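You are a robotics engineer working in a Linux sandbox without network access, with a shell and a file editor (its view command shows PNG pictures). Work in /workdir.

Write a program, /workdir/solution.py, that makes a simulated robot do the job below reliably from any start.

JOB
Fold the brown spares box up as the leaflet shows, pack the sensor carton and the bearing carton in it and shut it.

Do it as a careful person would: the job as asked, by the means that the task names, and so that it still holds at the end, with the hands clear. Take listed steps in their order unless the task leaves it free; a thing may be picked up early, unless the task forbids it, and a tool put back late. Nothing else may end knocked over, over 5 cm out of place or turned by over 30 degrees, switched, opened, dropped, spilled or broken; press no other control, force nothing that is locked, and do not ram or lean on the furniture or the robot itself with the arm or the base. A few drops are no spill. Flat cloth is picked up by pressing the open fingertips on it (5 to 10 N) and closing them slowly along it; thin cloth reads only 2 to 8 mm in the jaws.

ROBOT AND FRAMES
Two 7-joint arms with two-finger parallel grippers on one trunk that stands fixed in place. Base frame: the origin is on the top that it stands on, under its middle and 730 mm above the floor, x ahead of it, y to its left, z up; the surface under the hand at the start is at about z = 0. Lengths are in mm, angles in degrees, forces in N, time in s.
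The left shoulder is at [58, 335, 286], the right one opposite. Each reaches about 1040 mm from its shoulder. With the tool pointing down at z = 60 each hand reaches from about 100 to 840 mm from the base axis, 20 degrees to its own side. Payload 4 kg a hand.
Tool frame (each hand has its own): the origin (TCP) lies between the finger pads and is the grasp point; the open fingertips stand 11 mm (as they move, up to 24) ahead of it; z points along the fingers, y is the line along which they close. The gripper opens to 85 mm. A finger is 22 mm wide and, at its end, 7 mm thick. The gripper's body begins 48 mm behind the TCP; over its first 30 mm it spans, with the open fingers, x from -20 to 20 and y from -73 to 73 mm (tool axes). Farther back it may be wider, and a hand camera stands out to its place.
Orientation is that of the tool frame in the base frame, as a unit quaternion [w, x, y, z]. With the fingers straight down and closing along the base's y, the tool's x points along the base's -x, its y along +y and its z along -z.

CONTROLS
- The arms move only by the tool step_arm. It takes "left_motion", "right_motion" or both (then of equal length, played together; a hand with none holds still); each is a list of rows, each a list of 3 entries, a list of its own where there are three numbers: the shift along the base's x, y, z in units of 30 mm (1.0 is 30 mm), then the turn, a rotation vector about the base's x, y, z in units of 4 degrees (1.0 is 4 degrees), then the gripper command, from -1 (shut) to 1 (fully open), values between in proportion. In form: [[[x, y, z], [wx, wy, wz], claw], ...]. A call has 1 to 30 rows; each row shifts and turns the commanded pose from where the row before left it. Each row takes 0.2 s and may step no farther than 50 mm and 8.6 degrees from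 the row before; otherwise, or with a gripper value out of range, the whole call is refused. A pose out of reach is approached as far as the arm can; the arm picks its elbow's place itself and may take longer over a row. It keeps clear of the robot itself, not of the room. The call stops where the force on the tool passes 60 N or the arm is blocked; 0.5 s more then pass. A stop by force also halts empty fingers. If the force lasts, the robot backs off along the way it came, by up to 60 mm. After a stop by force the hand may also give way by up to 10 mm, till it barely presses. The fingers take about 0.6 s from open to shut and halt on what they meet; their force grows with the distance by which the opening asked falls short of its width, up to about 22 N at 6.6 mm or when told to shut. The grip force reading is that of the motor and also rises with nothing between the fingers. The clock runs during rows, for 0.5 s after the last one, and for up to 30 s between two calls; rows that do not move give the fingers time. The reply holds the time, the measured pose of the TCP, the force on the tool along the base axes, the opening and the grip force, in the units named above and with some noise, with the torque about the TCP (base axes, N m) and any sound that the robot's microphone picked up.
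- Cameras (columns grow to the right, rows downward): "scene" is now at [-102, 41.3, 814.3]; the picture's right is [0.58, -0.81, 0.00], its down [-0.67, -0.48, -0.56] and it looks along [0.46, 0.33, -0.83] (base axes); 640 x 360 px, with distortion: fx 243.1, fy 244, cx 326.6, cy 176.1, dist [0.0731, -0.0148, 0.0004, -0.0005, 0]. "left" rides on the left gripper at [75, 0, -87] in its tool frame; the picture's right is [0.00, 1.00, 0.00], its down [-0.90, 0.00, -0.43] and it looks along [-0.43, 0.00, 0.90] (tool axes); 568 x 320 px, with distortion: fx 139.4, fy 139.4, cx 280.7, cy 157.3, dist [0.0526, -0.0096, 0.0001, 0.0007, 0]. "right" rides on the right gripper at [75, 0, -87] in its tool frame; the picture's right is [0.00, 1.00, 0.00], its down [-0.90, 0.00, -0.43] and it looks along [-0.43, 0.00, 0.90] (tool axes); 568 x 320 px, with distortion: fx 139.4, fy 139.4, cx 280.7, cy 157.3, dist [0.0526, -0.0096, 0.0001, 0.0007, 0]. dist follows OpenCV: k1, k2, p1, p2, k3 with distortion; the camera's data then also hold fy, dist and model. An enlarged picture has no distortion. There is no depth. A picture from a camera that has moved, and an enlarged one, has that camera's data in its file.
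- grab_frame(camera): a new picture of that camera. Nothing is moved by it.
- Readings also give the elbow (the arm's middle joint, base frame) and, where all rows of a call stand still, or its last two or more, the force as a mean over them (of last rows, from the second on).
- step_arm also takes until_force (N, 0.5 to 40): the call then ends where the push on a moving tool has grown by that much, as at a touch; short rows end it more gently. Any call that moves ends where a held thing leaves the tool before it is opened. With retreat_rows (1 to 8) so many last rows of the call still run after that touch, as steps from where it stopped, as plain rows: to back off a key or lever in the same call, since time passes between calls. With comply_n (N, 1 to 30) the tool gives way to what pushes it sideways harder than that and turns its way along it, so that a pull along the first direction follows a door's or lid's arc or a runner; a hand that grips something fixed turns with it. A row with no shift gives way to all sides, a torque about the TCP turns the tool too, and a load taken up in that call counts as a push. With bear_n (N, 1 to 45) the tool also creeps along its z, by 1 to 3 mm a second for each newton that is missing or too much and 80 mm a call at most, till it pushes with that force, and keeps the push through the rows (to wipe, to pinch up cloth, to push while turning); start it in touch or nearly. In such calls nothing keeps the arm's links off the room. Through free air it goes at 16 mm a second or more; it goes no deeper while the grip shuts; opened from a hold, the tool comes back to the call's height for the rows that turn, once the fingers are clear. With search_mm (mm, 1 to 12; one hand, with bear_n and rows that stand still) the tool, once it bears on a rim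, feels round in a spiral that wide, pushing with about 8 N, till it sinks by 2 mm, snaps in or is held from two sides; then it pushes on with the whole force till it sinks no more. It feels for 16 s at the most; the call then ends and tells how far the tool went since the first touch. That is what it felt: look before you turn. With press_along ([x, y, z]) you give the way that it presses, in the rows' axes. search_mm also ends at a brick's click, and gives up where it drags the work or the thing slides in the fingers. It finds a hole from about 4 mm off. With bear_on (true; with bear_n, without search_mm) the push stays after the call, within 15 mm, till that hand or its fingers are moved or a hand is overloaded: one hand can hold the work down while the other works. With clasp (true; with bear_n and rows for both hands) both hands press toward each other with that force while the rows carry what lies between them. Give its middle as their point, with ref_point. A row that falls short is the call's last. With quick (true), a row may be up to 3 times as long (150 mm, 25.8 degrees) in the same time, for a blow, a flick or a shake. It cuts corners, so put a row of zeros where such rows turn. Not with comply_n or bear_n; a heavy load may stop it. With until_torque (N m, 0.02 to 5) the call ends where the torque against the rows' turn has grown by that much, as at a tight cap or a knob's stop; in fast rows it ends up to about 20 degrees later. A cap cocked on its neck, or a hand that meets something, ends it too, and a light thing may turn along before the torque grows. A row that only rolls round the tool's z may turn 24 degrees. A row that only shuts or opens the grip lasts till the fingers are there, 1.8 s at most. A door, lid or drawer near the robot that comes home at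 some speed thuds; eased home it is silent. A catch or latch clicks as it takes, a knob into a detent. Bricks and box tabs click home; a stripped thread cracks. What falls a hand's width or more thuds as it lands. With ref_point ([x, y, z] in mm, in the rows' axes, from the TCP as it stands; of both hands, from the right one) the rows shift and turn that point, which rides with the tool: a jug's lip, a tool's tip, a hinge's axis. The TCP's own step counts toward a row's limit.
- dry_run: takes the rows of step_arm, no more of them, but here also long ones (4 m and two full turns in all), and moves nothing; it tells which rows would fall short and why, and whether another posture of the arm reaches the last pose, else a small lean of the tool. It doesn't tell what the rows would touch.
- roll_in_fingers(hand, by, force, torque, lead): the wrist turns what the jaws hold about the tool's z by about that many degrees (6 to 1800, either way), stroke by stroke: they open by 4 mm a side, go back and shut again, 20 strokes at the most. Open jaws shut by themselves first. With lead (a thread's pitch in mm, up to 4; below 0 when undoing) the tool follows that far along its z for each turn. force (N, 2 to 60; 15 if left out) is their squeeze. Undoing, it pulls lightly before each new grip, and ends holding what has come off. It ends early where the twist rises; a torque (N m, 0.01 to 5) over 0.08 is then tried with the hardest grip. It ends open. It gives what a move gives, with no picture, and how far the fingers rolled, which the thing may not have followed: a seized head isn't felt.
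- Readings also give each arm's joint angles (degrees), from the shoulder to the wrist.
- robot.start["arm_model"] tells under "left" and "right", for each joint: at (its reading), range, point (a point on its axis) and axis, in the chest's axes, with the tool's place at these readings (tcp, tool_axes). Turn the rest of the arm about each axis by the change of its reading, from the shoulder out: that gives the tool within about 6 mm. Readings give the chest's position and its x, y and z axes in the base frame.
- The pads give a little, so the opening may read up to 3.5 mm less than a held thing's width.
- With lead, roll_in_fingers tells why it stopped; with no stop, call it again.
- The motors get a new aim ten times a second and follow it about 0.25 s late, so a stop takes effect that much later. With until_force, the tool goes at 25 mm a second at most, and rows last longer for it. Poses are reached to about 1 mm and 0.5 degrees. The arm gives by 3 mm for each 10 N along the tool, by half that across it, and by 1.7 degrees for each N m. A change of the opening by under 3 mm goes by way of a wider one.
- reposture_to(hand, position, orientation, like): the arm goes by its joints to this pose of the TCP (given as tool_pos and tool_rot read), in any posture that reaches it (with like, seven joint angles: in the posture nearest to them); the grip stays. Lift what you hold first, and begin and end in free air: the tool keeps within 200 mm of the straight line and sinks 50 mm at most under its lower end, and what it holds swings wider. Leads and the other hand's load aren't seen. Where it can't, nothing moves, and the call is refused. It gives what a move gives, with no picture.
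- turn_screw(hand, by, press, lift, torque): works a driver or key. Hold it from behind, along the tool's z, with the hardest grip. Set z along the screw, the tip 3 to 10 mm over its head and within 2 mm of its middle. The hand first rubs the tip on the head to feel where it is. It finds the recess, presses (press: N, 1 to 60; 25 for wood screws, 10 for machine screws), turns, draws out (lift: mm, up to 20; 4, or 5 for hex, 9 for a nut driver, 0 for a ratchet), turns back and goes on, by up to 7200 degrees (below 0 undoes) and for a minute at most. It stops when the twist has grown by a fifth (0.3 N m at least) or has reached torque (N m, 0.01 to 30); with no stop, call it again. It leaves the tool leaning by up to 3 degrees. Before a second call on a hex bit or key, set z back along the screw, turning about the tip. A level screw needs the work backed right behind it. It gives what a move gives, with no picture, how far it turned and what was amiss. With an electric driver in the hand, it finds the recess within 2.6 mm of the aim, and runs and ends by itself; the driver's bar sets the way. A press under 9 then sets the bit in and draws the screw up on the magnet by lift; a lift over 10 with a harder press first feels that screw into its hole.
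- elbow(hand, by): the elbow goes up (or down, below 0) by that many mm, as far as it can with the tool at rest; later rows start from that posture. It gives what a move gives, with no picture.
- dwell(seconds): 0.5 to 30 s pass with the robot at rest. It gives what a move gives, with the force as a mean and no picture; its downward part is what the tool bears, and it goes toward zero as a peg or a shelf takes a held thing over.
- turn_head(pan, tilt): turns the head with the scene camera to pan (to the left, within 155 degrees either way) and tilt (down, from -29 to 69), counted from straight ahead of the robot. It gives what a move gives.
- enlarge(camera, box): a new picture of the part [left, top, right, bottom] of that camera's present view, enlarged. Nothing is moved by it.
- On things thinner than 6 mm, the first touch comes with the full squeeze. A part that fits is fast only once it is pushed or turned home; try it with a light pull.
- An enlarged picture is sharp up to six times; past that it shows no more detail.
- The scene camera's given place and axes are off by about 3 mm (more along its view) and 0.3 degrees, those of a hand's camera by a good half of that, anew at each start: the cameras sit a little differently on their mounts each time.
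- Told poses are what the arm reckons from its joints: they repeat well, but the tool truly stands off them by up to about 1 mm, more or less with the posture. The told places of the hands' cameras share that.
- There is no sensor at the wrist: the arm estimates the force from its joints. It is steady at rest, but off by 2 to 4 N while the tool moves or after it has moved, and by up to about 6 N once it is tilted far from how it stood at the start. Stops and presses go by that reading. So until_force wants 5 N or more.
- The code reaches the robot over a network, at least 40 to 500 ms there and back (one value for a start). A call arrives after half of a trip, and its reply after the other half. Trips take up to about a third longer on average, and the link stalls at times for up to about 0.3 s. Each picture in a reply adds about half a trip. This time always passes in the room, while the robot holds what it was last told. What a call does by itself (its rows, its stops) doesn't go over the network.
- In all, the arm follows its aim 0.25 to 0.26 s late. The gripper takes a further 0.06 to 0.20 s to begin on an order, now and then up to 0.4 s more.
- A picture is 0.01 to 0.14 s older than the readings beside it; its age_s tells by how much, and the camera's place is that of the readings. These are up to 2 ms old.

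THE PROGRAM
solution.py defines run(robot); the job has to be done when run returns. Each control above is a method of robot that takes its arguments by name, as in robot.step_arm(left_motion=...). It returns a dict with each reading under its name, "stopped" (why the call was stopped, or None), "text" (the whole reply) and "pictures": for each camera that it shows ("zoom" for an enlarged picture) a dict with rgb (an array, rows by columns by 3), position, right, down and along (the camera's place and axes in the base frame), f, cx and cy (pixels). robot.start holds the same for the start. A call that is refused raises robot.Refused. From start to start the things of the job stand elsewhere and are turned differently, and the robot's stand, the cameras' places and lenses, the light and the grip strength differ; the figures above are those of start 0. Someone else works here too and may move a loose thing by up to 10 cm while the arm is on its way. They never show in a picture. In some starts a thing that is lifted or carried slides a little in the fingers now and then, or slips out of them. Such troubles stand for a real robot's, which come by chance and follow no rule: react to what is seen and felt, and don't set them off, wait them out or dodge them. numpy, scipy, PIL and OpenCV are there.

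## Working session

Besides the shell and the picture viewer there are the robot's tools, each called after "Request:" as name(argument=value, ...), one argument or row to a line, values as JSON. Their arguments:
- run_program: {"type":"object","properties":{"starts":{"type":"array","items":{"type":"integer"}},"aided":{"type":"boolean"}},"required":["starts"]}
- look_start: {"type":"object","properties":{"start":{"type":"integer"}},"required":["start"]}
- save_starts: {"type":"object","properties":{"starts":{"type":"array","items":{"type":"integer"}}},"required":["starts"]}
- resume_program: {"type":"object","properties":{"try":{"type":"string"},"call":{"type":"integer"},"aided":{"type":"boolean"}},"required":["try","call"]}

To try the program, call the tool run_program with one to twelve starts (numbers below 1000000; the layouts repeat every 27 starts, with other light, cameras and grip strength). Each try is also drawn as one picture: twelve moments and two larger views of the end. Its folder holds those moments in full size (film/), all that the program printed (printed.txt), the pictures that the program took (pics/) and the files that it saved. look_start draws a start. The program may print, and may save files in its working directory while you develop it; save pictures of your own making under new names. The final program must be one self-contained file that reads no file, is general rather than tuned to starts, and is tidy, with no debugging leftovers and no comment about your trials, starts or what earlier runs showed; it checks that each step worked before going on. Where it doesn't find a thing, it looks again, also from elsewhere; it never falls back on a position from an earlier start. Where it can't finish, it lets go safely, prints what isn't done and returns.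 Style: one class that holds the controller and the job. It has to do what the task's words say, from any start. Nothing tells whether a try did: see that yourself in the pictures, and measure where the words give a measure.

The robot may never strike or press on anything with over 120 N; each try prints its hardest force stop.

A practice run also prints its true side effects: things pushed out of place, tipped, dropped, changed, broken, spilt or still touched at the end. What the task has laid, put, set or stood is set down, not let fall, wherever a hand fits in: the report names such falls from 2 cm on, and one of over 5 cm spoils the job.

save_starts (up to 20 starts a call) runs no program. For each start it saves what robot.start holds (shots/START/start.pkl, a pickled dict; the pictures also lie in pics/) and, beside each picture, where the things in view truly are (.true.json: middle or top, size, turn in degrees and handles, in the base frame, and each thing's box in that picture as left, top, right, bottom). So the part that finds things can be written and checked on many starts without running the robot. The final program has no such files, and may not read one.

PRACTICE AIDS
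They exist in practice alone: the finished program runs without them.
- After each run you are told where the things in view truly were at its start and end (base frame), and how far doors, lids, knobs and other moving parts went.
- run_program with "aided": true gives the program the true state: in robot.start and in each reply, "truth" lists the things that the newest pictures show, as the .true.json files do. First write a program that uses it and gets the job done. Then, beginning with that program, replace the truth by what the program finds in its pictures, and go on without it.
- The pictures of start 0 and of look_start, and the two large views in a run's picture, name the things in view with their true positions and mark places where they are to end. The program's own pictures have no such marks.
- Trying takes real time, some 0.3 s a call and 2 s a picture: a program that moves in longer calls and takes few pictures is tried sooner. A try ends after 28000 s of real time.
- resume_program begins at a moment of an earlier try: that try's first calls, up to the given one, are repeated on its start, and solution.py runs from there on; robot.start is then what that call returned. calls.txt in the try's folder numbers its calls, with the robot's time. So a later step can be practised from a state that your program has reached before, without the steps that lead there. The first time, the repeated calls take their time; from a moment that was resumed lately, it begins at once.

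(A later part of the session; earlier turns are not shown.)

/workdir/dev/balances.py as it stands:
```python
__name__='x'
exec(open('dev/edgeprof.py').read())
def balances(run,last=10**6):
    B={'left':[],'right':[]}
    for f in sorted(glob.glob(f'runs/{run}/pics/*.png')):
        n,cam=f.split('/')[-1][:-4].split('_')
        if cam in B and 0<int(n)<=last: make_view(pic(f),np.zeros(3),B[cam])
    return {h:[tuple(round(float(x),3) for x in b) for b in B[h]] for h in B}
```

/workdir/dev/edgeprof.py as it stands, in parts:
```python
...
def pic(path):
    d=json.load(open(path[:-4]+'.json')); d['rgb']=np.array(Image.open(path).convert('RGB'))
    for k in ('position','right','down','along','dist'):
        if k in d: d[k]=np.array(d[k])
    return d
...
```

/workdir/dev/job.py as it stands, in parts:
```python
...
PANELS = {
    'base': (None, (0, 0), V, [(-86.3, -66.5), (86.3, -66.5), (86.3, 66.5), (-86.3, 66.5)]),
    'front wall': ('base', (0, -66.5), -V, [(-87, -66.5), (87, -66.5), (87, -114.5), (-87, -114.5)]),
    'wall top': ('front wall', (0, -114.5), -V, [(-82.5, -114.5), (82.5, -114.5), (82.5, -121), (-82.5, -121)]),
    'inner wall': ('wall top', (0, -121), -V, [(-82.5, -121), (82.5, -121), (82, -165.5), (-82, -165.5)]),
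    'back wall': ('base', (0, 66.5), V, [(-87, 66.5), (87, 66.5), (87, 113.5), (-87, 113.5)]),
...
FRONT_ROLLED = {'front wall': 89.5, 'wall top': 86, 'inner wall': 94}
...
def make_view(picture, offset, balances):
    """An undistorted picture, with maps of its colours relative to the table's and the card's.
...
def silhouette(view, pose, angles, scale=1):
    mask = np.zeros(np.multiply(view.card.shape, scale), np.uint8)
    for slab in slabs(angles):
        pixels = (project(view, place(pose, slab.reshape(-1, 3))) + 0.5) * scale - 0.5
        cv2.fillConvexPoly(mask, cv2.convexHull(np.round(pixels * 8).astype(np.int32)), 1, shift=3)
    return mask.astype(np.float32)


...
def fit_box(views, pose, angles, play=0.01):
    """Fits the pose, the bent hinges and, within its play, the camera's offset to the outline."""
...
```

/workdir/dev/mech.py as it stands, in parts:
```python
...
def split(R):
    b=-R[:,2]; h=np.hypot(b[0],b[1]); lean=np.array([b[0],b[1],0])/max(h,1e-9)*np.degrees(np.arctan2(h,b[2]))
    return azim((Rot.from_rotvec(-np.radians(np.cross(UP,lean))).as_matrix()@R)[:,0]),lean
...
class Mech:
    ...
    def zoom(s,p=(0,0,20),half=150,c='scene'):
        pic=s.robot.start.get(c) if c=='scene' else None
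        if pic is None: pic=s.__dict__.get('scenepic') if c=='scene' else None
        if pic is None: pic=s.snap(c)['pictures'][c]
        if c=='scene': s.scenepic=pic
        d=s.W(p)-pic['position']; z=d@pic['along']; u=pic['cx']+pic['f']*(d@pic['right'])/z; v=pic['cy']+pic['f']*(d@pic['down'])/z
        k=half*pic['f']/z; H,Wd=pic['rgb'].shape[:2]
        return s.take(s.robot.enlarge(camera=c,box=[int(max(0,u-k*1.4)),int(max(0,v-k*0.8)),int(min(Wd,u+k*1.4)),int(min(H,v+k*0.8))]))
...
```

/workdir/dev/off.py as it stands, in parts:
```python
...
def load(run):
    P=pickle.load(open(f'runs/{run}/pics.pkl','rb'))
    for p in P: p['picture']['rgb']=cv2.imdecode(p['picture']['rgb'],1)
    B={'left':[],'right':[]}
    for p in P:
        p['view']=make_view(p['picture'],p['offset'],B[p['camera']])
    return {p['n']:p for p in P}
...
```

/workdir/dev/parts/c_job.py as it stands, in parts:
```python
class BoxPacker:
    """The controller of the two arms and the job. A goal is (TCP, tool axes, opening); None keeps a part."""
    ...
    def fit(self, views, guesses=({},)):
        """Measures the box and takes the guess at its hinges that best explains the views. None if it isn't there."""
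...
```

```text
truly, parts that move: brown spares box left front ear turns from 90 (shut) to 0 (open) degrees: -0 at the start, -74.6 to 148 on the way, 89.6 at the end; brown spares box left side turns from 90 (shut) to 0 (open) degrees: 0 at the start, 0 to 159.6 on the way, 89.2 at the end; brown spares box wall top turns from 90 (shut) to 0 (open) degrees: -0 at the start, -0.8 to 98.7 on the way, 85.7 at the end; brown spares box inner wall turns from 90 (shut) to 0 (open) degrees: 0 at the start, -0.9 to 108.7 on the way, 93.4 at the end; brown spares box front wall turns from 90 (shut) to 0 (open) degrees: -0 at the start, -0 to 90.7 on the way, 89.4 at the end; brown spares box left back ear turns from 90 (shut) to 0 (open) degrees: 0 at the start, -74.6 to 141.3 on the way, 89.4 at the end; brown spares box back wall turns from 90 (shut) to 0 (open) degrees: -0 at the start, -0.2 to 90.5 on the way, 87.3 at the end; brown spares box right front ear turns from 90 (shut) to 0 (open) degrees: -0 at the start, -75.7 to 138.3 on the way, 89.6 at the end
The box is folded, packed and shut.

start 155: the program ran to its end; ended at 782 s after 375 calls; force stops 0; side effects: none; picture: runs/070_start155/film.png
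truly, at the start (base frame, mm): brown spares box middle [287.0, 287.0, 2.0], turned 97.0 degrees; sensor carton middle [373.0, 516.0, 10.0], turned -104.0 degrees; brown spares box inside top [285.0, 287.0, 3.0], turned 97.0 degrees; bearing carton middle [244.0, 548.0, 10.0], turned 176.0 degrees; brown spares box right front ear middle [365.0, 408.0, 2.0], turned to -0.0 degrees (shut 90.0, open 0.0); brown spares box left front ear middle [392.0, 189.0, 2.0], turned to -0.0 degrees (shut 90.0, open 0.0); brown spares box left side middle [300.0, 178.0, 2.0], turned to 0.0 degrees (shut 90.0, open 0.0); brown spares box right side middle [273.0, 396.0, 2.0], turned to 0.0 degrees (shut 90.0, open 0.0); brown spares box left back ear middle [211.0, 167.0, 2.0], turned to 0.0 degrees (shut 90.0, open 0.0); orange t-shirt middle [265.0, -202.0, 13.0], its own corners (two of the hem, then the upper outer ends) [[434.0, -37.0, 16.0], [442.0, -377.0, 8.0], [223.0, -330.0, 1.0], [125.0, -14.0, 5.0]], the middle of its top edge [162.0, -294.0, 2.0], 55% lying open; blue plug middle [199.0, 685.0, 6.0], turned -90.0 degrees; brown spares box inner wall middle [429.0, 305.0, 2.0], turned to 0.0 degrees (shut 90.0, open 0.0); brown spares box wall top middle [403.0, 301.0, 2.0], turned to -0.0 degrees (shut 90.0, open 0.0); brown spares box front wall middle [377.0, 298.0, 2.0], turned to -0.0 degrees (shut 90.0, open 0.0); yellow plug middle [154.0, 695.0, 6.0], turned -90.0 degrees; brown spares box right back ear middle [184.0, 385.0, 2.0], turned to 0.0 degrees (shut 90.0, open 0.0)
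truly, at the end (base frame, mm): brown spares box middle [385.0, 256.0, 2.0], turned 105.0 degrees; sensor carton middle [406.0, 261.0, 13.0], turned -76.0 degrees; brown spares box inside top [384.0, 256.0, 3.0], turned 105.0 degrees; bearing carton middle [358.0, 248.0, 13.0], turned 104.0 degrees; brown spares box right lid wing middle [360.0, 333.0, 30.0], turned to 94.8 degrees (shut 90.0, open 0.0); brown spares box right side middle [363.0, 340.0, 25.0], turned to 90.0 degrees (shut 90.0, open 0.0); brown spares box right back ear middle [309.0, 297.0, 25.0], turned to 89.4 degrees (shut 90.0, open 0.0); brown spares box lid middle [379.0, 254.0, 47.0], turned to 93.7 degrees (shut 90.0, open 0.0); brown spares box back wall middle [320.0, 238.0, 25.0], turned to 87.4 degrees (shut 90.0, open 0.0); brown spares box wall top middle [447.0, 273.0, 49.0], turned to 90.6 degrees (shut 90.0, open 0.0); brown spares box lid flap middle [439.0, 271.0, 27.0], turned to 85.9 degrees (shut 90.0, open 0.0); brown spares box inner wall middle [443.0, 272.0, 25.0], turned to 88.6 degrees (shut 90.0, open 0.0); brown spares box front wall middle [450.0, 274.0, 25.0], turned to 89.4 degrees (shut 90.0, open 0.0); brown spares box left lid wing middle [402.0, 178.0, 30.0], turned to 96.5 degrees (shut 90.0, open 0.0); brown spares box left side middle [408.0, 173.0, 25.0], turned to 89.4 degrees (shut 90.0, open 0.0); brown spares box left back ear middle [340.0, 181.0, 25.0], turned to 89.4 degrees (shut 90.0, open 0.0)
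truly, parts that move: brown spares box right front ear turns from 90 (shut) to 0 (open) degrees: -0 at the start, -75.5 to 144.2 on the way, 89.6 at the end; brown spares box left front ear turns from 90 (shut) to 0 (open) degrees: -0 at the start, -73.6 to 144.1 on the way, 89.6 at the end; brown spares box left side turns from 90 (shut) to 0 (open) degrees: 0 at the start, 0 to 159.3 on the way, 89.4 at the end; brown spares box right side turns from 90 (shut) to 0 (open) degrees: 0 at the start, 0 to 159.9 on the way, 90 at the end; brown spares box left back ear turns from 90 (shut) to 0 (open) degrees: 0 at the start, -73.6 to 141.7 on the way, 89.4 at the end; brown spares box inner wall turns from 90 (shut) to 0 (open) degrees: 0 at the start, -0.7 to 108.1 on the way, 88.6 at the end; brown spares box wall top turns from 90 (shut) to 0 (open) degrees: -0 at the start, -0.8 to 98.4 on the way, 90.6 at the end; brown spares box front wall turns from 90 (shut) to 0 (open) degrees: -0 at the start, -0 to 90.6 on the way, 89.4 at the end
The box is folded, packed and shut.

start 156: the program ran to its end; ended at 636 s after 331 calls; force stops 0; side effects: none; picture: runs/070_start156/film.png
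truly, at the start (base frame, mm): brown spares box middle [313.0, 411.0, 2.0], turned 90.0 degrees; sensor carton middle [125.0, 610.0, 10.0], turned 38.0 degrees; brown spares box inside top [312.0, 411.0, 3.0], turned 90.0 degrees; bearing carton middle [258.0, 617.0, 10.0], turned -88.0 degrees; green plug middle [64.0, 791.0, 6.0], turned -90.0 degrees; grey plug middle [109.0, 782.0, 6.0], turned 90.0 degrees; yellow plug middle [154.0, 795.0, 6.0], turned -90.0 degrees; blue plug middle [199.0, 785.0, 6.0], turned -90.0 degrees; brown spares box left front ear middle [405.0, 301.0, 2.0], turned to -0.0 degrees (shut 90.0, open 0.0); wiring chart middle [-194.0, 985.0, 133.0], turned 90.0 degrees; orange t-shirt middle [265.0, -102.0, 13.0], its own corners (two of the hem, then the upper outer ends) [[434.0, 63.0, 16.0], [442.0, -277.0, 8.0], [223.0, -230.0, 1.0], [125.0, 86.0, 5.0]], the middle of its top edge [162.0, -194.0, 2.0], 55% lying open; brown spares box left side middle [313.0, 301.0, 2.0], turned to 0.0 degrees (shut 90.0, open 0.0); brown spares box right lid wing middle [135.0, 511.0, 2.0], turned to 0.0 degrees (shut 90.0, open 0.0); brown spares box left back ear middle [223.0, 301.0, 2.0], turned to 0.0 degrees (shut 90.0, open 0.0); brown spares box right back ear middle [224.0, 521.0, 2.0], turned to 0.0 degrees (shut 90.0, open 0.0); brown spares box inner wall middle [457.0, 410.0, 2.0], turned to -0.0 degrees (shut 90.0, open 0.0)
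truly, at the end (base frame, mm): brown spares box middle [391.0, 256.0, 2.0], turned 106.0 degrees; sensor carton middle [412.0, 262.0, 13.0], turned -75.0 degrees; brown spares box inside top [389.0, 256.0, 3.0], turned 106.0 degrees; bearing carton middle [363.0, 248.0, 13.0], turned -75.0 degrees; brown spares box right lid wing middle [364.0, 333.0, 30.0], turned to 93.9 degrees (shut 90.0, open 0.0); brown spares box right side middle [367.0, 339.0, 25.0], turned to 90.1 degrees (shut 90.0, open 0.0); brown spares box right back ear middle [313.0, 296.0, 25.0], turned to 89.4 degrees (shut 90.0, open 0.0); brown spares box lid middle [384.0, 254.0, 48.0], turned to 93.4 degrees (shut 90.0, open 0.0); brown spares box back wall middle [326.0, 238.0, 25.0], turned to 87.4 degrees (shut 90.0, open 0.0); brown spares box wall top middle [452.0, 273.0, 49.0], turned to 89.2 degrees (shut 90.0, open 0.0); brown spares box lid flap middle [444.0, 271.0, 28.0], turned to 86.2 degrees (shut 90.0, open 0.0); brown spares box inner wall middle [448.0, 272.0, 25.0], turned to 89.9 degrees (shut 90.0, open 0.0); brown spares box front wall middle [455.0, 274.0, 25.0], turned to 89.4 degrees (shut 90.0, open 0.0); brown spares box left lid wing middle [408.0, 178.0, 30.0], turned to 96.8 degrees (shut 90.0, open 0.0); brown spares box left side middle [415.0, 173.0, 25.0], turned to 89.3 degrees (shut 90.0, open 0.0); brown spares box left back ear middle [346.0, 181.0, 25.0], turned to 89.4 degrees (shut 90.0, open 0.0)
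truly, parts that move: brown spares box left front ear turns from 90 (shut) to 0 (open) degrees: -0 at the start, -73.5 to 143.4 on the way, 89.6 at the end; brown spares box left side turns from 90 (shut) to 0 (open) degrees: 0 at the start, -0.1 to 159.2 on the way, 89.3 at the end; brown spares box right lid wing turns from 90 (shut) to 0 (open) degrees: 0 at the start, 0 to 160.5 on the way, 93.9 at the end; brown spares box left back ear turns from 90 (shut) to 0 (open) degrees: 0 at the start, -73.5 to 143 on the way, 89.4 at the end; brown spares box right back ear turns from 90 (shut) to 0 (open) degrees: 0 at the start, -75.2 to 154.3 on the way, 89.4 at the end; brown spares box inner wall turns from 90 (shut) to 0 (open) degrees: -0 at the start, -1.3 to 109.1 on the way, 89.9 at the end; brown spares box right side turns from 90 (shut) to 0 (open) degrees: 0 at the start, 0 to 159.8 on the way, 90.1 at the end; brown spares box right front ear turns from 90 (shut) to 0 (open) degrees: -0 at the start, -75.3 to 147.6 on the way, 89.6 at the end
The box is folded, packed and shut.

start 157: the program ran to its end; ended at 733 s after 329 calls; force stops 0; side effects: none; picture: runs/070_start157/film.png
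truly, at the start (base frame, mm): brown spares box middle [304.0, 346.0, 2.0], turned 98.0 degrees; sensor carton middle [269.0, 534.0, 10.0], turned 25.0 degrees; brown spares box inside top [303.0, 345.0, 3.0], turned 98.0 degrees; bearing carton middle [168.0, 625.0, 10.0], turned -48.0 degrees; green plug middle [114.0, 741.0, 6.0], turned -90.0 degrees; grey plug middle [159.0, 732.0, 6.0], turned 90.0 degrees; yellow plug middle [204.0, 745.0, 6.0], turned -90.0 degrees; wiring chart middle [-145.0, 935.0, 133.0], turned 90.0 degrees; blue plug middle [249.0, 735.0, 6.0], turned -90.0 degrees; orange t-shirt middle [315.0, -152.0, 13.0], its own corners (two of the hem, then the upper outer ends) [[484.0, 13.0, 16.0], [492.0, -327.0, 8.0], [273.0, -280.0, 1.0], [175.0, 36.0, 5.0]], the middle of its top edge [212.0, -244.0, 2.0], 55% lying open; brown spares box left side middle [319.0, 236.0, 2.0], turned to 0.0 degrees (shut 90.0, open 0.0); brown spares box left front ear middle [410.0, 249.0, 2.0], turned to -0.0 degrees (shut 90.0, open 0.0); brown spares box left back ear middle [230.0, 225.0, 2.0], turned to 0.0 degrees (shut 90.0, open 0.0); brown spares box left lid wing middle [141.0, 224.0, 2.0], turned to 0.0 degrees (shut 90.0, open 0.0); brown spares box front wall middle [394.0, 358.0, 2.0], turned to -0.0 degrees (shut 90.0, open 0.0)
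truly, at the end (base frame, mm): brown spares box middle [390.0, 257.0, 2.0], turned 106.0 degrees; sensor carton middle [409.0, 264.0, 13.0], turned -75.0 degrees; brown spares box inside top [389.0, 257.0, 3.0], turned 106.0 degrees; bearing carton middle [360.0, 252.0, 13.0], turned -75.0 degrees; brown spares box right lid wing middle [364.0, 334.0, 31.0], turned to 94.9 degrees (shut 90.0, open 0.0); brown spares box right side middle [367.0, 341.0, 25.0], turned to 90.0 degrees (shut 90.0, open 0.0); brown spares box right back ear middle [313.0, 298.0, 25.0], turned to 89.4 degrees (shut 90.0, open 0.0); brown spares box lid middle [384.0, 255.0, 48.0], turned to 92.7 degrees (shut 90.0, open 0.0); brown spares box back wall middle [325.0, 239.0, 25.0], turned to 87.3 degrees (shut 90.0, open 0.0); brown spares box wall top middle [452.0, 275.0, 49.0], turned to 88.9 degrees (shut 90.0, open 0.0); brown spares box lid flap middle [444.0, 273.0, 29.0], turned to 86.9 degrees (shut 90.0, open 0.0); brown spares box inner wall middle [448.0, 274.0, 26.0], turned to 90.2 degrees (shut 90.0, open 0.0); brown spares box front wall middle [455.0, 276.0, 25.0], turned to 89.4 degrees (shut 90.0, open 0.0); brown spares box left lid wing middle [408.0, 179.0, 31.0], turned to 97.0 degrees (shut 90.0, open 0.0); brown spares box left side middle [414.0, 174.0, 25.0], turned to 89.2 degrees (shut 90.0, open 0.0); brown spares box left back ear middle [346.0, 182.0, 25.0], turned to 89.4 degrees (shut 90.0, open 0.0)
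truly, parts that move: brown spares box left side turns from 90 (shut) to 0 (open) degrees: 0 at the start, -0.1 to 159.2 on the way, 89.2 at the end; brown spares box left front ear turns from 90 (shut) to 0 (open) degrees: -0 at the start, -73.3 to 145 on the way, 89.6 at the end; brown spares box left back ear turns from 90 (shut) to 0 (open) degrees: 0 at the start, -73.3 to 139.1 on the way, 89.4 at the end; brown spares box left lid wing turns from 90 (shut) to 0 (open) degrees: 0 at the start, 0 to 172 on the way, 97 at the end; brown spares box front wall turns from 90 (shut) to 0 (open) degrees: -0 at the start, -0 to 90.6 on the way, 89.4 at the end; brown spares box right side turns from 90 (shut) to 0 (open) degrees: 0 at the start, 0 to 159.4 on the way, 90 at the end; brown spares box right front ear turns from 90 (shut) to 0 (open) degrees: -0 at the start, -74.1 to 145.6 on the way, 89.6 at the end; brown spares box right back ear turns from 90 (shut) to 0 (open) degrees: 0 at the start, -74.1 to 151.5 on the way, 89.4 at the end
The box is folded, packed and shut.

start 158: the program ran to its end; ended at 686 s after 366 calls; force stops 0; side effects: none; picture: runs/070_start158/film.png
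truly, at the start (base frame, mm): brown spares box middle [308.0, 391.0, 2.0], turned 118.0 degrees; sensor carton middle [215.0, 590.0, 10.0], turned 35.0 degrees; brown spares box inside top [306.0, 390.0, 3.0], turned 118.0 degrees; bearing carton middle [78.0, 609.0, 10.0], turned 136.0 degrees; green plug middle [64.0, 791.0, 6.0], turned -90.0 degrees; grey plug middle [109.0, 782.0, 6.0], turned 90.0 degrees; yellow plug middle [154.0, 795.0, 6.0], turned -90.0 degrees; blue plug middle [199.0, 785.0, 6.0], turned -90.0 degrees; orange t-shirt middle [265.0, -102.0, 13.0], its own corners (two of the hem, then the upper outer ends) [[434.0, 63.0, 16.0], [442.0, -277.0, 8.0], [223.0, -230.0, 1.0], [125.0, 86.0, 5.0]], the middle of its top edge [162.0, -194.0, 2.0], 55% lying open; brown spares box left back ear middle [280.0, 252.0, 2.0], turned to 0.0 degrees (shut 90.0, open 0.0); wiring chart middle [-194.0, 985.0, 133.0], turned 90.0 degrees; brown spares box left lid wing middle [196.0, 220.0, 2.0], turned to 0.0 degrees (shut 90.0, open 0.0); brown spares box left side middle [359.0, 293.0, 2.0], turned to 0.0 degrees (shut 90.0, open 0.0); brown spares box left front ear middle [441.0, 336.0, 2.0], turned to -0.0 degrees (shut 90.0, open 0.0); brown spares box back wall middle [228.0, 349.0, 2.0], turned to -0.0 degrees (shut 90.0, open 0.0); brown spares box lid middle [153.0, 309.0, 2.0], turned to -0.0 degrees (shut 90.0, open 0.0)
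truly, at the end (base frame, mm): brown spares box middle [390.0, 257.0, 2.0], turned 106.0 degrees; sensor carton middle [413.0, 262.0, 13.0], turned -75.0 degrees; brown spares box inside top [388.0, 256.0, 3.0], turned 106.0 degrees; bearing carton middle [364.0, 247.0, 13.0], turned 105.0 degrees; brown spares box right lid wing middle [363.0, 333.0, 29.0], turned to 95.2 degrees (shut 90.0, open 0.0); brown spares box right side middle [366.0, 340.0, 25.0], turned to 90.1 degrees (shut 90.0, open 0.0); brown spares box right back ear middle [312.0, 297.0, 25.0], turned to 89.4 degrees (shut 90.0, open 0.0); brown spares box lid middle [383.0, 255.0, 47.0], turned to 94.1 degrees (shut 90.0, open 0.0); brown spares box back wall middle [325.0, 238.0, 25.0], turned to 87.4 degrees (shut 90.0, open 0.0); brown spares box wall top middle [451.0, 274.0, 49.0], turned to 88.1 degrees (shut 90.0, open 0.0); brown spares box lid flap middle [443.0, 272.0, 26.0], turned to 85.5 degrees (shut 90.0, open 0.0); brown spares box inner wall middle [447.0, 273.0, 26.0], turned to 91.0 degrees (shut 90.0, open 0.0); brown spares box front wall middle [454.0, 275.0, 25.0], turned to 89.4 degrees (shut 90.0, open 0.0); brown spares box left lid wing middle [408.0, 179.0, 29.0], turned to 96.9 degrees (shut 90.0, open 0.0); brown spares box left side middle [414.0, 173.0, 25.0], turned to 89.5 degrees (shut 90.0, open 0.0); brown spares box left back ear middle [346.0, 181.0, 25.0], turned to 89.4 degrees (shut 90.0, open 0.0)
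truly, parts that move: brown spares box left back ear turns from 90 (shut) to 0 (open) degrees: 0 at the start, -73.8 to 141.8 on the way, 89.4 at the end; brown spares box left lid wing turns from 90 (shut) to 0 (open) degrees: 0 at the start, 0 to 172 on the way, 96.9 at the end; brown spares box left side turns from 90 (shut) to 0 (open) degrees: 0 at the start, 0 to 159.3 on the way, 89.5 at the end; brown spares box left front ear turns from 90 (shut) to 0 (open) degrees: -0 at the start, -73.8 to 147.3 on the way, 89.6 at the end; brown spares box back wall turns from 90 (shut) to 0 (open) degrees: -0 at the start, -0.2 to 90.6 on the way, 87.4 at the end; brown spares box lid turns from 90 (shut) to 0 (open) degrees: -0 at the start, -1.8 to 94.1 on the way, 94.1 at the end; brown spares box right front ear turns from 90 (shut) to 0 (open) degrees: -0 at the start, -76.9 to 146.4 on the way, 89.6 at the end; brown spares box right side turns from 90 (shut) to 0 (open) degrees: 0 at the start, 0 to 160.3 on the way, 90.1 at the end
The box is folded, packed and shut.
```

Request:
run_program(
  starts=[159,160],
)

```text
start 159: the program ran to its end; ended at 672 s after 310 calls; force stops 0; side effects: bearing carton was let fall 3 cm into its place; picture: runs/071_start159/film.png
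truly, at the start (base frame, mm): brown spares box middle [298.0, 419.0, 2.0], turned 115.0 degrees; sensor carton middle [373.0, 620.0, 10.0], turned 67.0 degrees; brown spares box inside top [297.0, 419.0, 3.0], turned 115.0 degrees; bearing carton middle [174.0, 605.0, 10.0], turned 67.0 degrees; green plug middle [64.0, 791.0, 6.0], turned -90.0 degrees; grey plug middle [109.0, 782.0, 6.0], turned 90.0 degrees; yellow plug middle [154.0, 795.0, 6.0], turned -90.0 degrees; blue plug middle [199.0, 785.0, 6.0], turned -90.0 degrees; orange t-shirt middle [265.0, -102.0, 13.0], its own corners (two of the hem, then the upper outer ends) [[434.0, 63.0, 16.0], [442.0, -277.0, 8.0], [223.0, -230.0, 1.0], [125.0, 86.0, 5.0]], the middle of its top edge [162.0, -194.0, 2.0], 55% lying open; wiring chart middle [-194.0, 985.0, 133.0], turned 90.0 degrees; brown spares box left back ear middle [263.0, 282.0, 2.0], turned to 0.0 degrees (shut 90.0, open 0.0); brown spares box left side middle [345.0, 319.0, 2.0], turned to 0.0 degrees (shut 90.0, open 0.0); brown spares box left lid wing middle [179.0, 254.0, 2.0], turned to 0.0 degrees (shut 90.0, open 0.0); brown spares box left front ear middle [428.0, 359.0, 2.0], turned to -0.0 degrees (shut 90.0, open 0.0)
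truly, at the end (base frame, mm): brown spares box middle [382.0, 257.0, 2.0], turned 105.0 degrees; sensor carton middle [379.0, 254.0, 13.0], turned 106.0 degrees; brown spares box inside top [380.0, 256.0, 3.0], turned 105.0 degrees; bearing carton middle [228.0, 465.0, 10.0], turned -40.0 degrees; brown spares box right lid wing middle [233.0, 300.0, 93.0], turned to 95.0 degrees (shut 90.0, open 0.0); brown spares box right side middle [360.0, 340.0, 25.0], turned to 90.1 degrees (shut 90.0, open 0.0); brown spares box right back ear middle [304.0, 298.0, 25.0], turned to 87.5 degrees (shut 90.0, open 0.0); brown spares box lid flap middle [209.0, 210.0, 141.0], turned to 63.3 degrees (shut 90.0, open 0.0); brown spares box lid middle [244.0, 219.0, 79.0], turned to 0.7 degrees (shut 90.0, open 0.0); brown spares box left lid wing middle [275.0, 145.0, 93.0], turned to 96.9 degrees (shut 90.0, open 0.0); brown spares box back wall middle [302.0, 235.0, 18.0], turned to 45.1 degrees (shut 90.0, open 0.0); brown spares box wall top middle [443.0, 273.0, 49.0], turned to 89.5 degrees (shut 90.0, open 0.0); brown spares box inner wall middle [440.0, 272.0, 25.0], turned to 89.6 degrees (shut 90.0, open 0.0); brown spares box left side middle [405.0, 173.0, 25.0], turned to 89.3 degrees (shut 90.0, open 0.0); brown spares box left back ear middle [335.0, 181.0, 25.0], turned to 85.8 degrees (shut 90.0, open 0.0); blue plug middle [199.0, 785.0, 6.0], turned -90.0 degrees
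truly, parts that move: brown spares box left back ear turns from 90 (shut) to 0 (open) degrees: 0 at the start, -72.9 to 143.2 on the way, 85.8 at the end; brown spares box left side turns from 90 (shut) to 0 (open) degrees: 0 at the start, 0 to 159.1 on the way, 89.3 at the end; brown spares box left lid wing turns from 90 (shut) to 0 (open) degrees: 0 at the start, 0 to 172 on the way, 96.9 at the end; brown spares box left front ear turns from 90 (shut) to 0 (open) degrees: -0 at the start, -72.9 to 143.4 on the way, 89.6 at the end; brown spares box front wall turns from 90 (shut) to 0 (open) degrees: -0 at the start, -0.1 to 90.6 on the way, 89.4 at the end; brown spares box right side turns from 90 (shut) to 0 (open) degrees: 0 at the start, 0 to 159.8 on the way, 90.1 at the end; brown spares box right front ear turns from 90 (shut) to 0 (open) degrees: -0 at the start, -75.4 to 143.3 on the way, 89.6 at the end; brown spares box wall top turns from 90 (shut) to 0 (open) degrees: -0 at the start, -1.8 to 98.3 on the way, 89.5 at the end
Stopped: the way of the bearing carton is blocked. Not done: pack the bearing carton, shut the lid.

start 160: the program ran to its end; ended at 835 s after 400 calls; force stops 0; side effects: none; picture: runs/071_start160/film.png
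truly, at the start (base frame, mm): brown spares box middle [233.0, 223.0, 2.0], turned 139.0 degrees; sensor carton middle [359.0, 444.0, 10.0], turned 22.0 degrees; brown spares box inside top [232.0, 222.0, 3.0], turned 139.0 degrees; bearing carton middle [361.0, 539.0, 10.0], turned -98.0 degrees; brown spares box left side middle [316.0, 151.0, 2.0], turned to -0.0 degrees (shut 90.0, open 0.0); brown spares box left back ear middle [258.0, 83.0, 2.0], turned to -0.0 degrees (shut 90.0, open 0.0); brown spares box left front ear middle [377.0, 221.0, 2.0], turned to -0.0 degrees (shut 90.0, open 0.0); brown spares box left lid wing middle [192.0, 23.0, 3.0], turned to 0.0 degrees (shut 90.0, open 0.0); brown spares box back wall middle [174.0, 155.0, 2.0], turned to 0.4 degrees (shut 90.0, open 0.0); brown spares box front wall middle [292.0, 292.0, 2.0], turned to -0.0 degrees (shut 90.0, open 0.0); brown spares box lid middle [119.0, 90.0, 3.0], turned to 0.3 degrees (shut 90.0, open 0.0); brown spares box wall top middle [309.0, 312.0, 2.0], turned to 0.0 degrees (shut 90.0, open 0.0); orange t-shirt middle [265.0, -202.0, 13.0], its own corners (two of the hem, then the upper outer ends) [[434.0, -37.0, 15.0], [442.0, -377.0, 8.0], [223.0, -330.0, 1.0], [125.0, -13.0, 7.0]], the middle of its top edge [162.0, -294.0, 2.0], 55% lying open; brown spares box inner wall middle [327.0, 332.0, 2.0], turned to 0.0 degrees (shut 90.0, open 0.0); brown spares box lid flap middle [66.0, 29.0, 4.0], turned to -0.0 degrees (shut 90.0, open 0.0); yellow plug middle [154.0, 695.0, 6.0], turned -90.0 degrees
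truly, at the end (base frame, mm): brown spares box middle [389.0, 257.0, 2.0], turned 106.0 degrees; sensor carton middle [412.0, 261.0, 13.0], turned 106.0 degrees; brown spares box inside top [388.0, 256.0, 3.0], turned 106.0 degrees; bearing carton middle [364.0, 246.0, 13.0], turned -75.0 degrees; brown spares box right lid wing middle [363.0, 333.0, 31.0], turned to 95.2 degrees (shut 90.0, open 0.0); brown spares box right side middle [365.0, 340.0, 25.0], turned to 90.0 degrees (shut 90.0, open 0.0); brown spares box right back ear middle [312.0, 296.0, 25.0], turned to 89.4 degrees (shut 90.0, open 0.0); brown spares box lid middle [383.0, 255.0, 48.0], turned to 93.0 degrees (shut 90.0, open 0.0); brown spares box back wall middle [324.0, 238.0, 25.0], turned to 87.4 degrees (shut 90.0, open 0.0); brown spares box wall top middle [450.0, 274.0, 49.0], turned to 90.5 degrees (shut 90.0, open 0.0); brown spares box lid flap middle [442.0, 272.0, 29.0], turned to 86.6 degrees (shut 90.0, open 0.0); brown spares box inner wall middle [447.0, 273.0, 25.0], turned to 88.6 degrees (shut 90.0, open 0.0); brown spares box front wall middle [454.0, 275.0, 25.0], turned to 89.4 degrees (shut 90.0, open 0.0); brown spares box left lid wing middle [408.0, 178.0, 31.0], turned to 95.9 degrees (shut 90.0, open 0.0); brown spares box left side middle [414.0, 173.0, 25.0], turned to 89.4 degrees (shut 90.0, open 0.0); brown spares box left back ear middle [345.0, 181.0, 25.0], turned to 89.4 degrees (shut 90.0, open 0.0)
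truly, parts that move: brown spares box left side turns from 90 (shut) to 0 (open) degrees: -0 at the start, -0 to 159 on the way, 89.4 at the end; brown spares box left back ear turns from 90 (shut) to 0 (open) degrees: -0 at the start, -72.8 to 140.1 on the way, 89.4 at the end; brown spares box left front ear turns from 90 (shut) to 0 (open) degrees: -0 at the start, -72.9 to 144.9 on the way, 89.6 at the end; brown spares box left lid wing turns from 90 (shut) to 0 (open) degrees: 0 at the start, 0 to 172 on the way, 95.9 at the end; brown spares box back wall turns from 90 (shut) to 0 (open) degrees: 0.4 at the start, -0.2 to 90.5 on the way, 87.4 at the end; brown spares box front wall turns from 90 (shut) to 0 (open) degrees: -0 at the start, -0 to 90.6 on the way, 89.4 at the end; brown spares box lid turns from 90 (shut) to 0 (open) degrees: 0.3 at the start, -1.7 to 93 on the way, 93 at the end; brown spares box wall top turns from 90 (shut) to 0 (open) degrees: 0 at the start, -0.4 to 98.5 on the way, 90.5 at the end
The box is folded, packed and shut.
```

```bash
cd /workdir; python3 - <<'E'
import glob,json,re,numpy as np
print(list(json.load(open('runs/069_start134/pics/005_zoom.json')))) if glob.glob('runs/069_start134/pics/005_zoom.json') else None
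for d in sorted(glob.glob('runs/069_*')+glob.glob('runs/070_*')+glob.glob('runs/071_*')):
    pics=sorted(glob.glob(d+'/pics/*.json'))
    nums=[int(p.split('/')[-1][:3]) for p in pics]
    out=[]
    for i,p in enumerate(pics):
        if 'zoom' in p:
            j=json.load(open(p)); pos=j.get('position') or j.get('pos')
            if pos[2]<200: out.append(f"{nums[i]}+{nums[i+1]-nums[i]}@({pos[0]:.0f},{pos[1]:.0f})")
    print(d[5:],len(out),' '.join(out))
E
```

```text
['position', 'right', 'down', 'along', 'f', 'cx', 'cy', 'age_s']
069_start134 2 318+12@(366,682) 341+12@(266,578)
069_start135 2 321+11@(381,706) 344+11@(316,631)
069_start136 2 316+12@(502,522) 339+12@(286,574)
069_start137 2 313+11@(280,702) 336+12@(190,662)
069_start138 2 320+11@(372,589) 343+11@(182,672)
069_start139 2 313+11@(385,613) 336+15@(224,618)
069_start140 2 318+11@(378,625) 341+12@(285,539)
069_start141 3 326+12@(282,644) 350+7@(294,582) 366+12@(74,622)
069_start142 2 353+15@(193,641) 380+11@(286,720)
069_start144 2 317+12@(464,547) 349+15@(327,463)
069_start145 2 323+12@(348,535) 355+12@(331,474)
069_start146 2 320+15@(338,470) 347+11@(417,613)
070_start147 2 332+12@(398,554) 364+12@(355,536)
070_start148 2 314+11@(441,534) 337+12@(292,588)
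070_start149 3 320+12@(443,462) 352+9@(310,581) 367+15@(364,471)
070_start150 0 
070_start151 2 322+11@(446,649) 345+12@(169,677)
070_start152 2 309+11@(465,539) 344+12@(339,475)
070_start153 2 353+12@(401,593) 376+15@(140,656)
070_start154 2 321+12@(395,468) 353+12@(382,493)
070_start155 4 311+11@(443,498) 334+12@(248,623) 355+9@(274,585) 378+12@(381,489)
070_start156 2 308+11@(79,671) 331+12@(335,619)
070_start157 2 307+12@(236,606) 330+12@(222,678)
070_start158 2 342+12@(173,651) 365+12@(133,662)Traceback (most recent call last):
  File "<stdin>", line 10, in <module>
IndexError: list index out of range
```

```bash
cd /workdir; tail -52 runs/071_start159/calls.txt | awk '{printf "%s %s %s | ", $1,$2,$4}'; echo; python3 - <<'E'
import glob,json,cv2,numpy as np
pics=sorted(glob.glob('runs/071_start159/pics/*.png'))
z=[p for p in pics if 'zoom' in p][-8:]
for p in z: print(p[-12:], np.round(json.load(open(p[:-3]+'json'))['position']))
ims=[cv2.resize(cv2.imread(p),(400,225)) for p in z]
for im,p in zip(ims,z): cv2.putText(im,p[-12:-9],(5,20),0,0.7,(0,0,255),2)
cv2.imwrite('/tmp/m.png',np.vstack([np.hstack(ims[i:i+3]+[ims[0]*0]*(3-len(ims[i:i+3]))) for i in (0,3,6)]))
E
ls runs/071_start159/film
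```

```text
259 548.8 dwell | 260 550.9 step_arm | 261 552.1 step_arm | 262 556.1 step_arm | 263 556.5 grab_frame | 264 563.3 step_arm | 265 569.2 step_arm | 266 572.7 step_arm | 267 578.7 dwell | 268 582.6 step_arm | 269 586.7 step_arm | 270 587.1 grab_frame | 271 595.4 step_arm | 272 596.5 step_arm | 273 598.9 step_arm | 274 599.4 grab_frame | 275 602.9 step_arm | 276 603.3 grab_frame | 277 603.9 enlarge | 278 607.1 step_arm | 279 607.6 grab_frame | 280 608.2 enlarge | 281 609.7 step_arm | 282 611.5 step_arm | 283 613.8 step_arm | 284 617.2 step_arm | 285 620.5 step_arm | 286 622.3 step_arm | 287 625.1 step_arm | 288 627.0 step_arm | 289 628.9 step_arm | 290 632.9 step_arm | 291 633.3 grab_frame | 292 637.9 step_arm | 293 638.2 grab_frame | 294 638.9 enlarge | 295 643.5 step_arm | 296 643.9 grab_frame | 297 647.5 step_arm | 298 647.9 grab_frame | 299 648.5 enlarge | 300 652.3 step_arm | 301 652.7 grab_frame | 302 653.3 enlarge | 303 654.9 step_arm | 304 656.8 step_arm | 305 658.9 step_arm | 306 664.9 step_arm | 307 666.4 step_arm | 308 668.3 step_arm | 309 670.2 step_arm | 310 672.1 step_arm | 
005_zoom.png [393. 478. 428.]
016_zoom.png [394. 478. 428.]
028_zoom.png [444. 417. 468.]
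322_zoom.png [368. 620. 245.]
325_zoom.png [441. 587. 165.]
340_zoom.png [377. 252. 246.]
345_zoom.png [166. 605. 246.]
348_zoom.png [102. 632. 170.]
00_0s.png
01_27s.png
02_50s.png
03_93s.png
04_123s.png
05_158s.png
06_201s.png
07_253s.png
08_316s.png
09_450s.png
10_569s.png
11_672s.png
```

View /tmp/m.png

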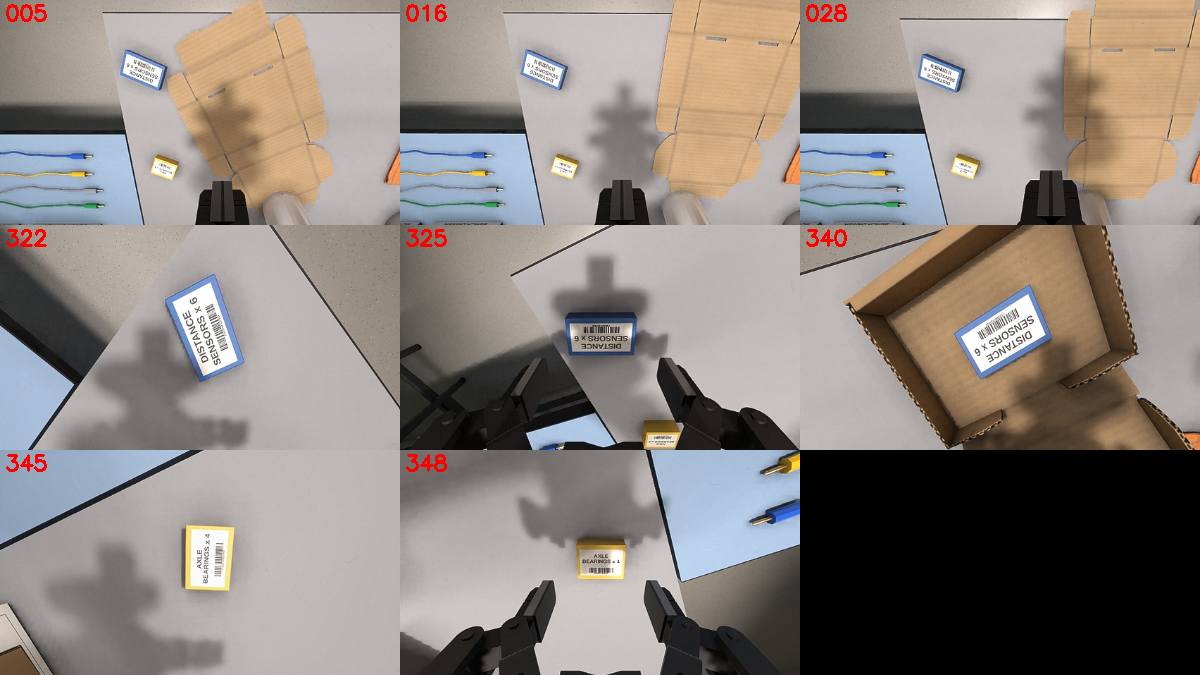

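```bash
cd /workdir && sed -n 55,162p dev/parts/b_vision.py; head -c 900 dev/edgeprof.py
```

```text
def silhouette(view, pose, angles, scale=1):
    mask = np.zeros(np.multiply(view.card.shape, scale), np.uint8)
    for slab in slabs(angles):
        pixels = (project(view, place(pose, slab.reshape(-1, 3))) + 0.5) * scale - 0.5
        cv2.fillConvexPoly(mask, cv2.convexHull(np.round(pixels * 8).astype(np.int32)), 1, shift=3)
    return mask.astype(np.float32)


def search_box(views, angles, area, yaws, step):
    """The pose on a grid at which the panels lie on card and the ring round them does not."""
    inside = np.vstack([slab[1].mean(0) + share * (slab[1] - slab[1].mean(0))
                        for slab in slabs(angles) for share in (0.45, 0.85)])
    ring = footprint(angles, 12)
    weights = np.r_[np.full(len(inside), 1 / len(inside)), np.full(len(ring), -1 / len(ring))]
    centres = table_grid(*area, step).reshape(-1, 1, 3)
    best = (-np.inf, None)
    for yaw in yaws:
        points = centres + place((0, 0, yaw), np.vstack([inside, ring]))
        scores = sum(np.nan_to_num(sample(view.card, project(view, points)) - 0.5) for view in views) @ weights
        best = max(best, (scores.max(), (*centres[scores.argmax(), 0, :2], yaw)), key=lambda entry: entry[0])
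    return np.array(best[1])


def edge_weights():
    """Rows that mix the panels' corners into points along their edges, and into the edges' directions."""
    flat = slabs({})
    corners = np.eye(sum(slab.size // 3 for slab in flat))
    points, directions, first = [], [], 0
    for face in (face for slab in flat for face in slab):
        for i, j in enumerate(np.roll(np.arange(len(face)), -1)):
            count = int(np.linalg.norm(face[j] - face[i]) // 7)
            for share in (np.arange(count) + 0.5) / max(count, 1):
                points.append(corners[first + i] * (1 - share) + corners[first + j] * share)
                directions.append(corners[first + j] - corners[first + i])
        first += len(face)
    return np.array(points), np.array(directions)


EDGE_POINTS, EDGE_DIRECTIONS = edge_weights()


def all_corners(pose, angles):
    return place(pose, np.vstack([slab.reshape(-1, 3) for slab in slabs(angles)]))


def match_outline(view, pose, angles, span):
    """Looks for the card's edge up to span pixels to either side of the expected outline."""
    corners = all_corners(pose, angles)
    points = EDGE_POINTS @ corners
    pixels = project(view, points)
    along = project(view, points + 0.01 * EDGE_DIRECTIONS @ corners) - pixels
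    normals = along[:, ::-1] * [1, -1] / (np.linalg.norm(along, axis=1, keepdims=True) + 1e-9)
    mask = silhouette(view, pose, angles, 4)
    across = np.array([-3.5, -2, -0.5, 0.5, 2, 3.5])[:, None]
    covered = sample(mask, (pixels[:, None] + across * normals[:, None] + 0.5) * 4 - 0.5)
    side = covered[:, :3].sum(1) - covered[:, 3:].sum(1)
    normals *= np.sign(side)[:, None]
    steps = np.arange(-span - 2, span + 2.1, 0.25)
    profile = sample(view.card, np.nan_to_num(pixels[:, None] + steps[:, None] * normals[:, None]))
    seen = (abs(side) > 2.7) & np.isfinite(profile[:, abs(steps) <= 2]).all(1)
    windows = np.lib.stride_tricks.sliding_window_view(profile[seen], 17, axis=1)
    drops = np.nan_to_num(windows[..., :6].mean(2) - windows[..., -6:].mean(2))
    window = windows[np.arange(len(drops)), drops.argmax(1)]
    drop = drops.max(1)
    share = (window.mean(1) - window[:, -6:].mean(1)) / np.maximum(drop, 0.1)
    shift = steps[drops.argmax(1) + 8] + (share - 0.5) * 4.25
    found = (drop > 0.4) & np.isfinite(shift)
    return SimpleNamespace(expected=seen.sum(), weights=EDGE_POINTS[seen][found], normals=normals[seen][found],
                           pixels=(pixels[seen] + shift[:, None] * normals[seen])[found], shift=shift[found])


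def fit_box(views, pose, angles, play=0.01):
    """Fits the pose, the bent hinges and, within its play, the camera's offset to the outline."""
    loose = [name for name, angle in angles.items() if angle not in (0, FRONT_ROLLED.get(name))]
    start = np.array([*pose, 0, 0, 0, *(angles[name] for name in loose)], float)
    spread = np.array([15, 15, 6, play, play, play] + [4] * len(loose))
    values = start

    def unpack(values):
        moved = [SimpleNamespace(position=view.position + values[3:6] @ view.axes, matrix=view.matrix, card=view.card)
                 for view in views]
        return moved, values[:3], {**angles, **dict(zip(loose, values[6:]))}

    def match_all(span):
        moved, *shape = unpack(values)
        return [match_outline(view, *shape, span) for view in moved]

    def residuals(values):
        moved, *shape = unpack(values)
        corners = all_corners(*shape)
        misses = [((project(view, match.weights @ corners) - match.pixels) * match.normals).sum(1)
                  for view, match in zip(moved, matches)]
        return np.concatenate([*misses, (values - start) / spread])

    def loss(squares):
        """Cauchy's loss for the edges, a plain one for the priors."""
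        result = np.array([np.log1p(squares), 1 / (1 + squares), -1 / (1 + squares) ** 2])
        result[0, -len(start):], result[1:, -len(start):] = squares[-len(start):], [[1], [0]]
        return result

    for span in (7, 4, 2):
        matches = match_all(span)
        values = least_squares(residuals, values, loss=loss, f_scale=span / 3, x_scale=spread, max_nfev=10).x
    matches = match_all(2)
    fitting = sum((abs(match.shift) < 1).sum() for match in matches)
    return SimpleNamespace(pose=values[:3], offset=values[3:6], angles=unpack(values)[2],
                           share=fitting / max(sum(match.expected for match in matches), 40))

exec(open('dev/off.py').read())
import json,glob,os
from PIL import Image
def pic(path):
    d=json.load(open(path[:-4]+'.json')); d['rgb']=np.array(Image.open(path).convert('RGB'))
    for k in ('position','right','down','along','dist'):
        if k in d: d[k]=np.array(d[k])
    return d
def surveys(run):
    B={'left':[],'right':[]}
    L=sorted(glob.glob(run+'/pics/*_left.png'))[1:]; R=sorted(glob.glob(run+'/pics/*_right.png'))[1:]
    for r in R:
        n=int(r.split('/')[-1][:3])
        l=f'{run}/pics/{n-1:03d}_left.png'
        if l not in L or not os.path.exists(f'{run}/pics/{n+1:03d}_zoom.png'): break
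        yield [make_view(pic(l),np.zeros(3),B['left']),make_view(pic(r),np.zeros(3),B['right'])]
def profile(views):
    grid = table_grid(300, MAP[1], -150, 650, 2)
    steps = []
    for view in views:
        pixels = project(view, grid)
        light, warmth = sample(view.bri
```

```bash
cd /workdir && cat > dev/refit.py <<'E'
__name__='x'
exec(open('dev/balances.py').read())
import os
def load(run, first):
    B=balances(run,first-1); out=[]
    for f in sorted(glob.glob(f'runs/{run}/pics/*.png')):
        n,cam=os.path.basename(f)[:-4].split('_')
        if cam in B and int(n)>=first: out.append((int(n),cam,make_view(pic(f),np.zeros(3),B[cam]),f))
    return out
ANG={n:0. for n in PANELS}; ANG.update(FRONT_ROLLED); ANG.update({'left side':90,'right side':90,'left front ear':84,'right front ear':84,'left back ear':84,'right back ear':84,'left wing':96,'right wing':101,'flap':61})
E
python3 - <<'E'
exec(open('dev/refit.py').read())
np.set_printoptions(precision=1,suppress=True)
V_=load('071_start159',290)
for n,cam,v,f in V_:
    print(n,cam,v.position,end=' ')
    if v.position[2]>255 or cam=='right':
        for bw in (15,37,45,53):
            r=fit_box([v],np.array([383,257,105.]),{**ANG,'back wall':bw}); print('|',bw,r.pose,f'{r.share:.2f} bw={r.angles["back wall"]:.0f}',f'{np.nansum(silhouette(v,r.pose,r.angles)*(v.card-0.5)):.0f}',end=' ')
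    print()
E
```

```text
291 left [327.5 458.7 237.9] 
296 right [365.5 131.2 236. ] | 15 [378.1 255.5 104.9] 0.91 bw=2 7036 | 37 [377.4 254.9 105.8] 0.62 bw=33 5889 | 45 [377.4 254.9 105.8] 0.58 bw=43 5904 | 53 [377.6 255.1 105.5] 0.60 bw=52 5876 
306 right [366.2 133.6 306.1] | 15 [378.  255.4 105.1] 0.95 bw=15 6556 | 37 [378.1 255.4 105.3] 0.92 bw=19 6545 | 45 [377.2 254.8 106.6] 0.65 bw=41 6417 | 53 [376.9 254.6 106.8] 0.64 bw=43 6368 
314 right [366.6 134.  304.7] | 15 [379.2 256.9 103.4] 0.49 bw=17 5415 | 37 [378.1 255.3 105.3] 0.95 bw=48 5566 | 45 [378.  255.2 105.4] 0.93 bw=49 5566 | 53 [377.7 254.8 106. ] 0.87 bw=55 5671 
318 left [282.7 430.3 278. ] | 15 [383.8 252.  105.8] 0.61 bw=28 2502 | 37 [383.  252.5 104.7] 0.92 bw=45 2945 | 45 [383.  252.5 104.5] 0.93 bw=46 2945 | 53 [382.7 252.6 104.4] 0.94 bw=46 2949 
321 left [367.6 619.7 245. ] 
324 left [440.9 587.2 165.1] 
337 left [280.4 427.8 277.5] | 15 [383.9 252.4 106.5] 0.72 bw=38 2458 | 37 [382.8 252.8 104.6] 0.94 bw=46 2577 | 45 [382.7 252.9 104.4] 0.95 bw=46 2576 | 53 [382.5 252.9 104.3] 0.95 bw=46 2577 
339 left [377.2 252.3 245.7] 
342 left [279.2 427.4 277.8] | 15 [383.7 252.5 105.7] 0.80 bw=41 2560 | 37 [382.9 252.7 104.5] 0.95 bw=46 2627 | 45 [382.7 252.7 104.3] 0.95 bw=46 2630 | 53 [382.8 252.8 104.2] 0.94 bw=46 2629 
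344 left [166.  605.  246.2] 
347 left [101.6 632.1 170.1] 
```

```bash
cd /workdir && python3 - <<'E'
exec(open('dev/refit.py').read())
np.set_printoptions(precision=1,suppress=True)
for run in ('069_start134','071_start159'):
    L=[l.split() for l in open(f'runs/{run}/calls.txt') if l[0].isdigit()]
    e=[i for i,l in enumerate(L) if l[3]=='enlarge' and i>150]
    print(run,' '.join(f"{l[3][:2]}{float(l[1])-float(L[i-1][1]):.1f}" for i,l in enumerate(L) if e[1]<=i<=e[2]))
    print([np.round(json.load(open(p))['position']).tolist() for p in sorted(glob.glob(f'runs/{run}/pics/[23]*zoom.json'))])
for p in sorted(glob.glob('runs/071_start159/pics/3[123]*left.json')):
    j=json.load(open(p)); print(p[-13:],np.round(j['position'],1),np.round(j['right'],3))
V_={n:v for n,cam,v,f in load('071_start159',290)}
class R: start={'left_tool_pos':[0,0,0],'left_tool_rot':[0,0,1,0],'right_tool_pos':[0,0,0],'right_tool_rot':[0,0,1,0],'left_gripper_width':0,'right_gripper_width':0}
s=BoxPacker(R); s.box=np.array([385,256,105.]); s.angles={**ANG,'back wall':0}
G=[{'back wall':a} for a in (0,15,25,37,45,53)]
for n,g in ((296,({},)),(306,G),(314,G),(318,({},)),(337,({},)),(342,({},))):
    r=s.fit([V_[n]],g); print(n,s.box,s.angles['back wall'],r and round(r.share,2))
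E
```

```text
069_start134 en0.1 st1.0 st1.6 st1.6 st2.9 st3.7 st1.4 st2.7 st1.8 st1.3 st3.6 gr0.0 st3.9 gr0.1 en0.1
[[370.0, 610.0, 245.0], [366.0, 682.0, 164.0], [407.0, 258.0, 245.0], [189.0, 588.0, 246.0], [266.0, 578.0, 170.0], [356.0, 244.0, 246.0]]
071_start159 en0.6 st1.5 st1.8 st2.3 st3.4 st3.3 st1.8 st2.8 st1.9 st1.9 st4.0 gr0.4 st4.6 gr0.3 en0.7
[[368.0, 620.0, 245.0], [441.0, 587.0, 165.0], [377.0, 252.0, 246.0], [166.0, 605.0, 246.0], [102.0, 632.0, 170.0]]
318_left.json [282.7 430.3 278. ] [1.  0.3 0. ]
321_left.json [367.6 619.7 245. ] [ 0.7 -0.7 -0. ]
324_left.json [440.9 587.2 165.1] [-0.4 -0.9  0. ]
337_left.json [280.4 427.8 277.5] [ 1.   0.3 -0. ]
339_left.json [377.2 252.3 245.7] [-0.2 -1.  -0. ]Traceback (most recent call last):
  File "<stdin>", line 12, in <module>
NameError: name 'BoxPacker' is not defined
```

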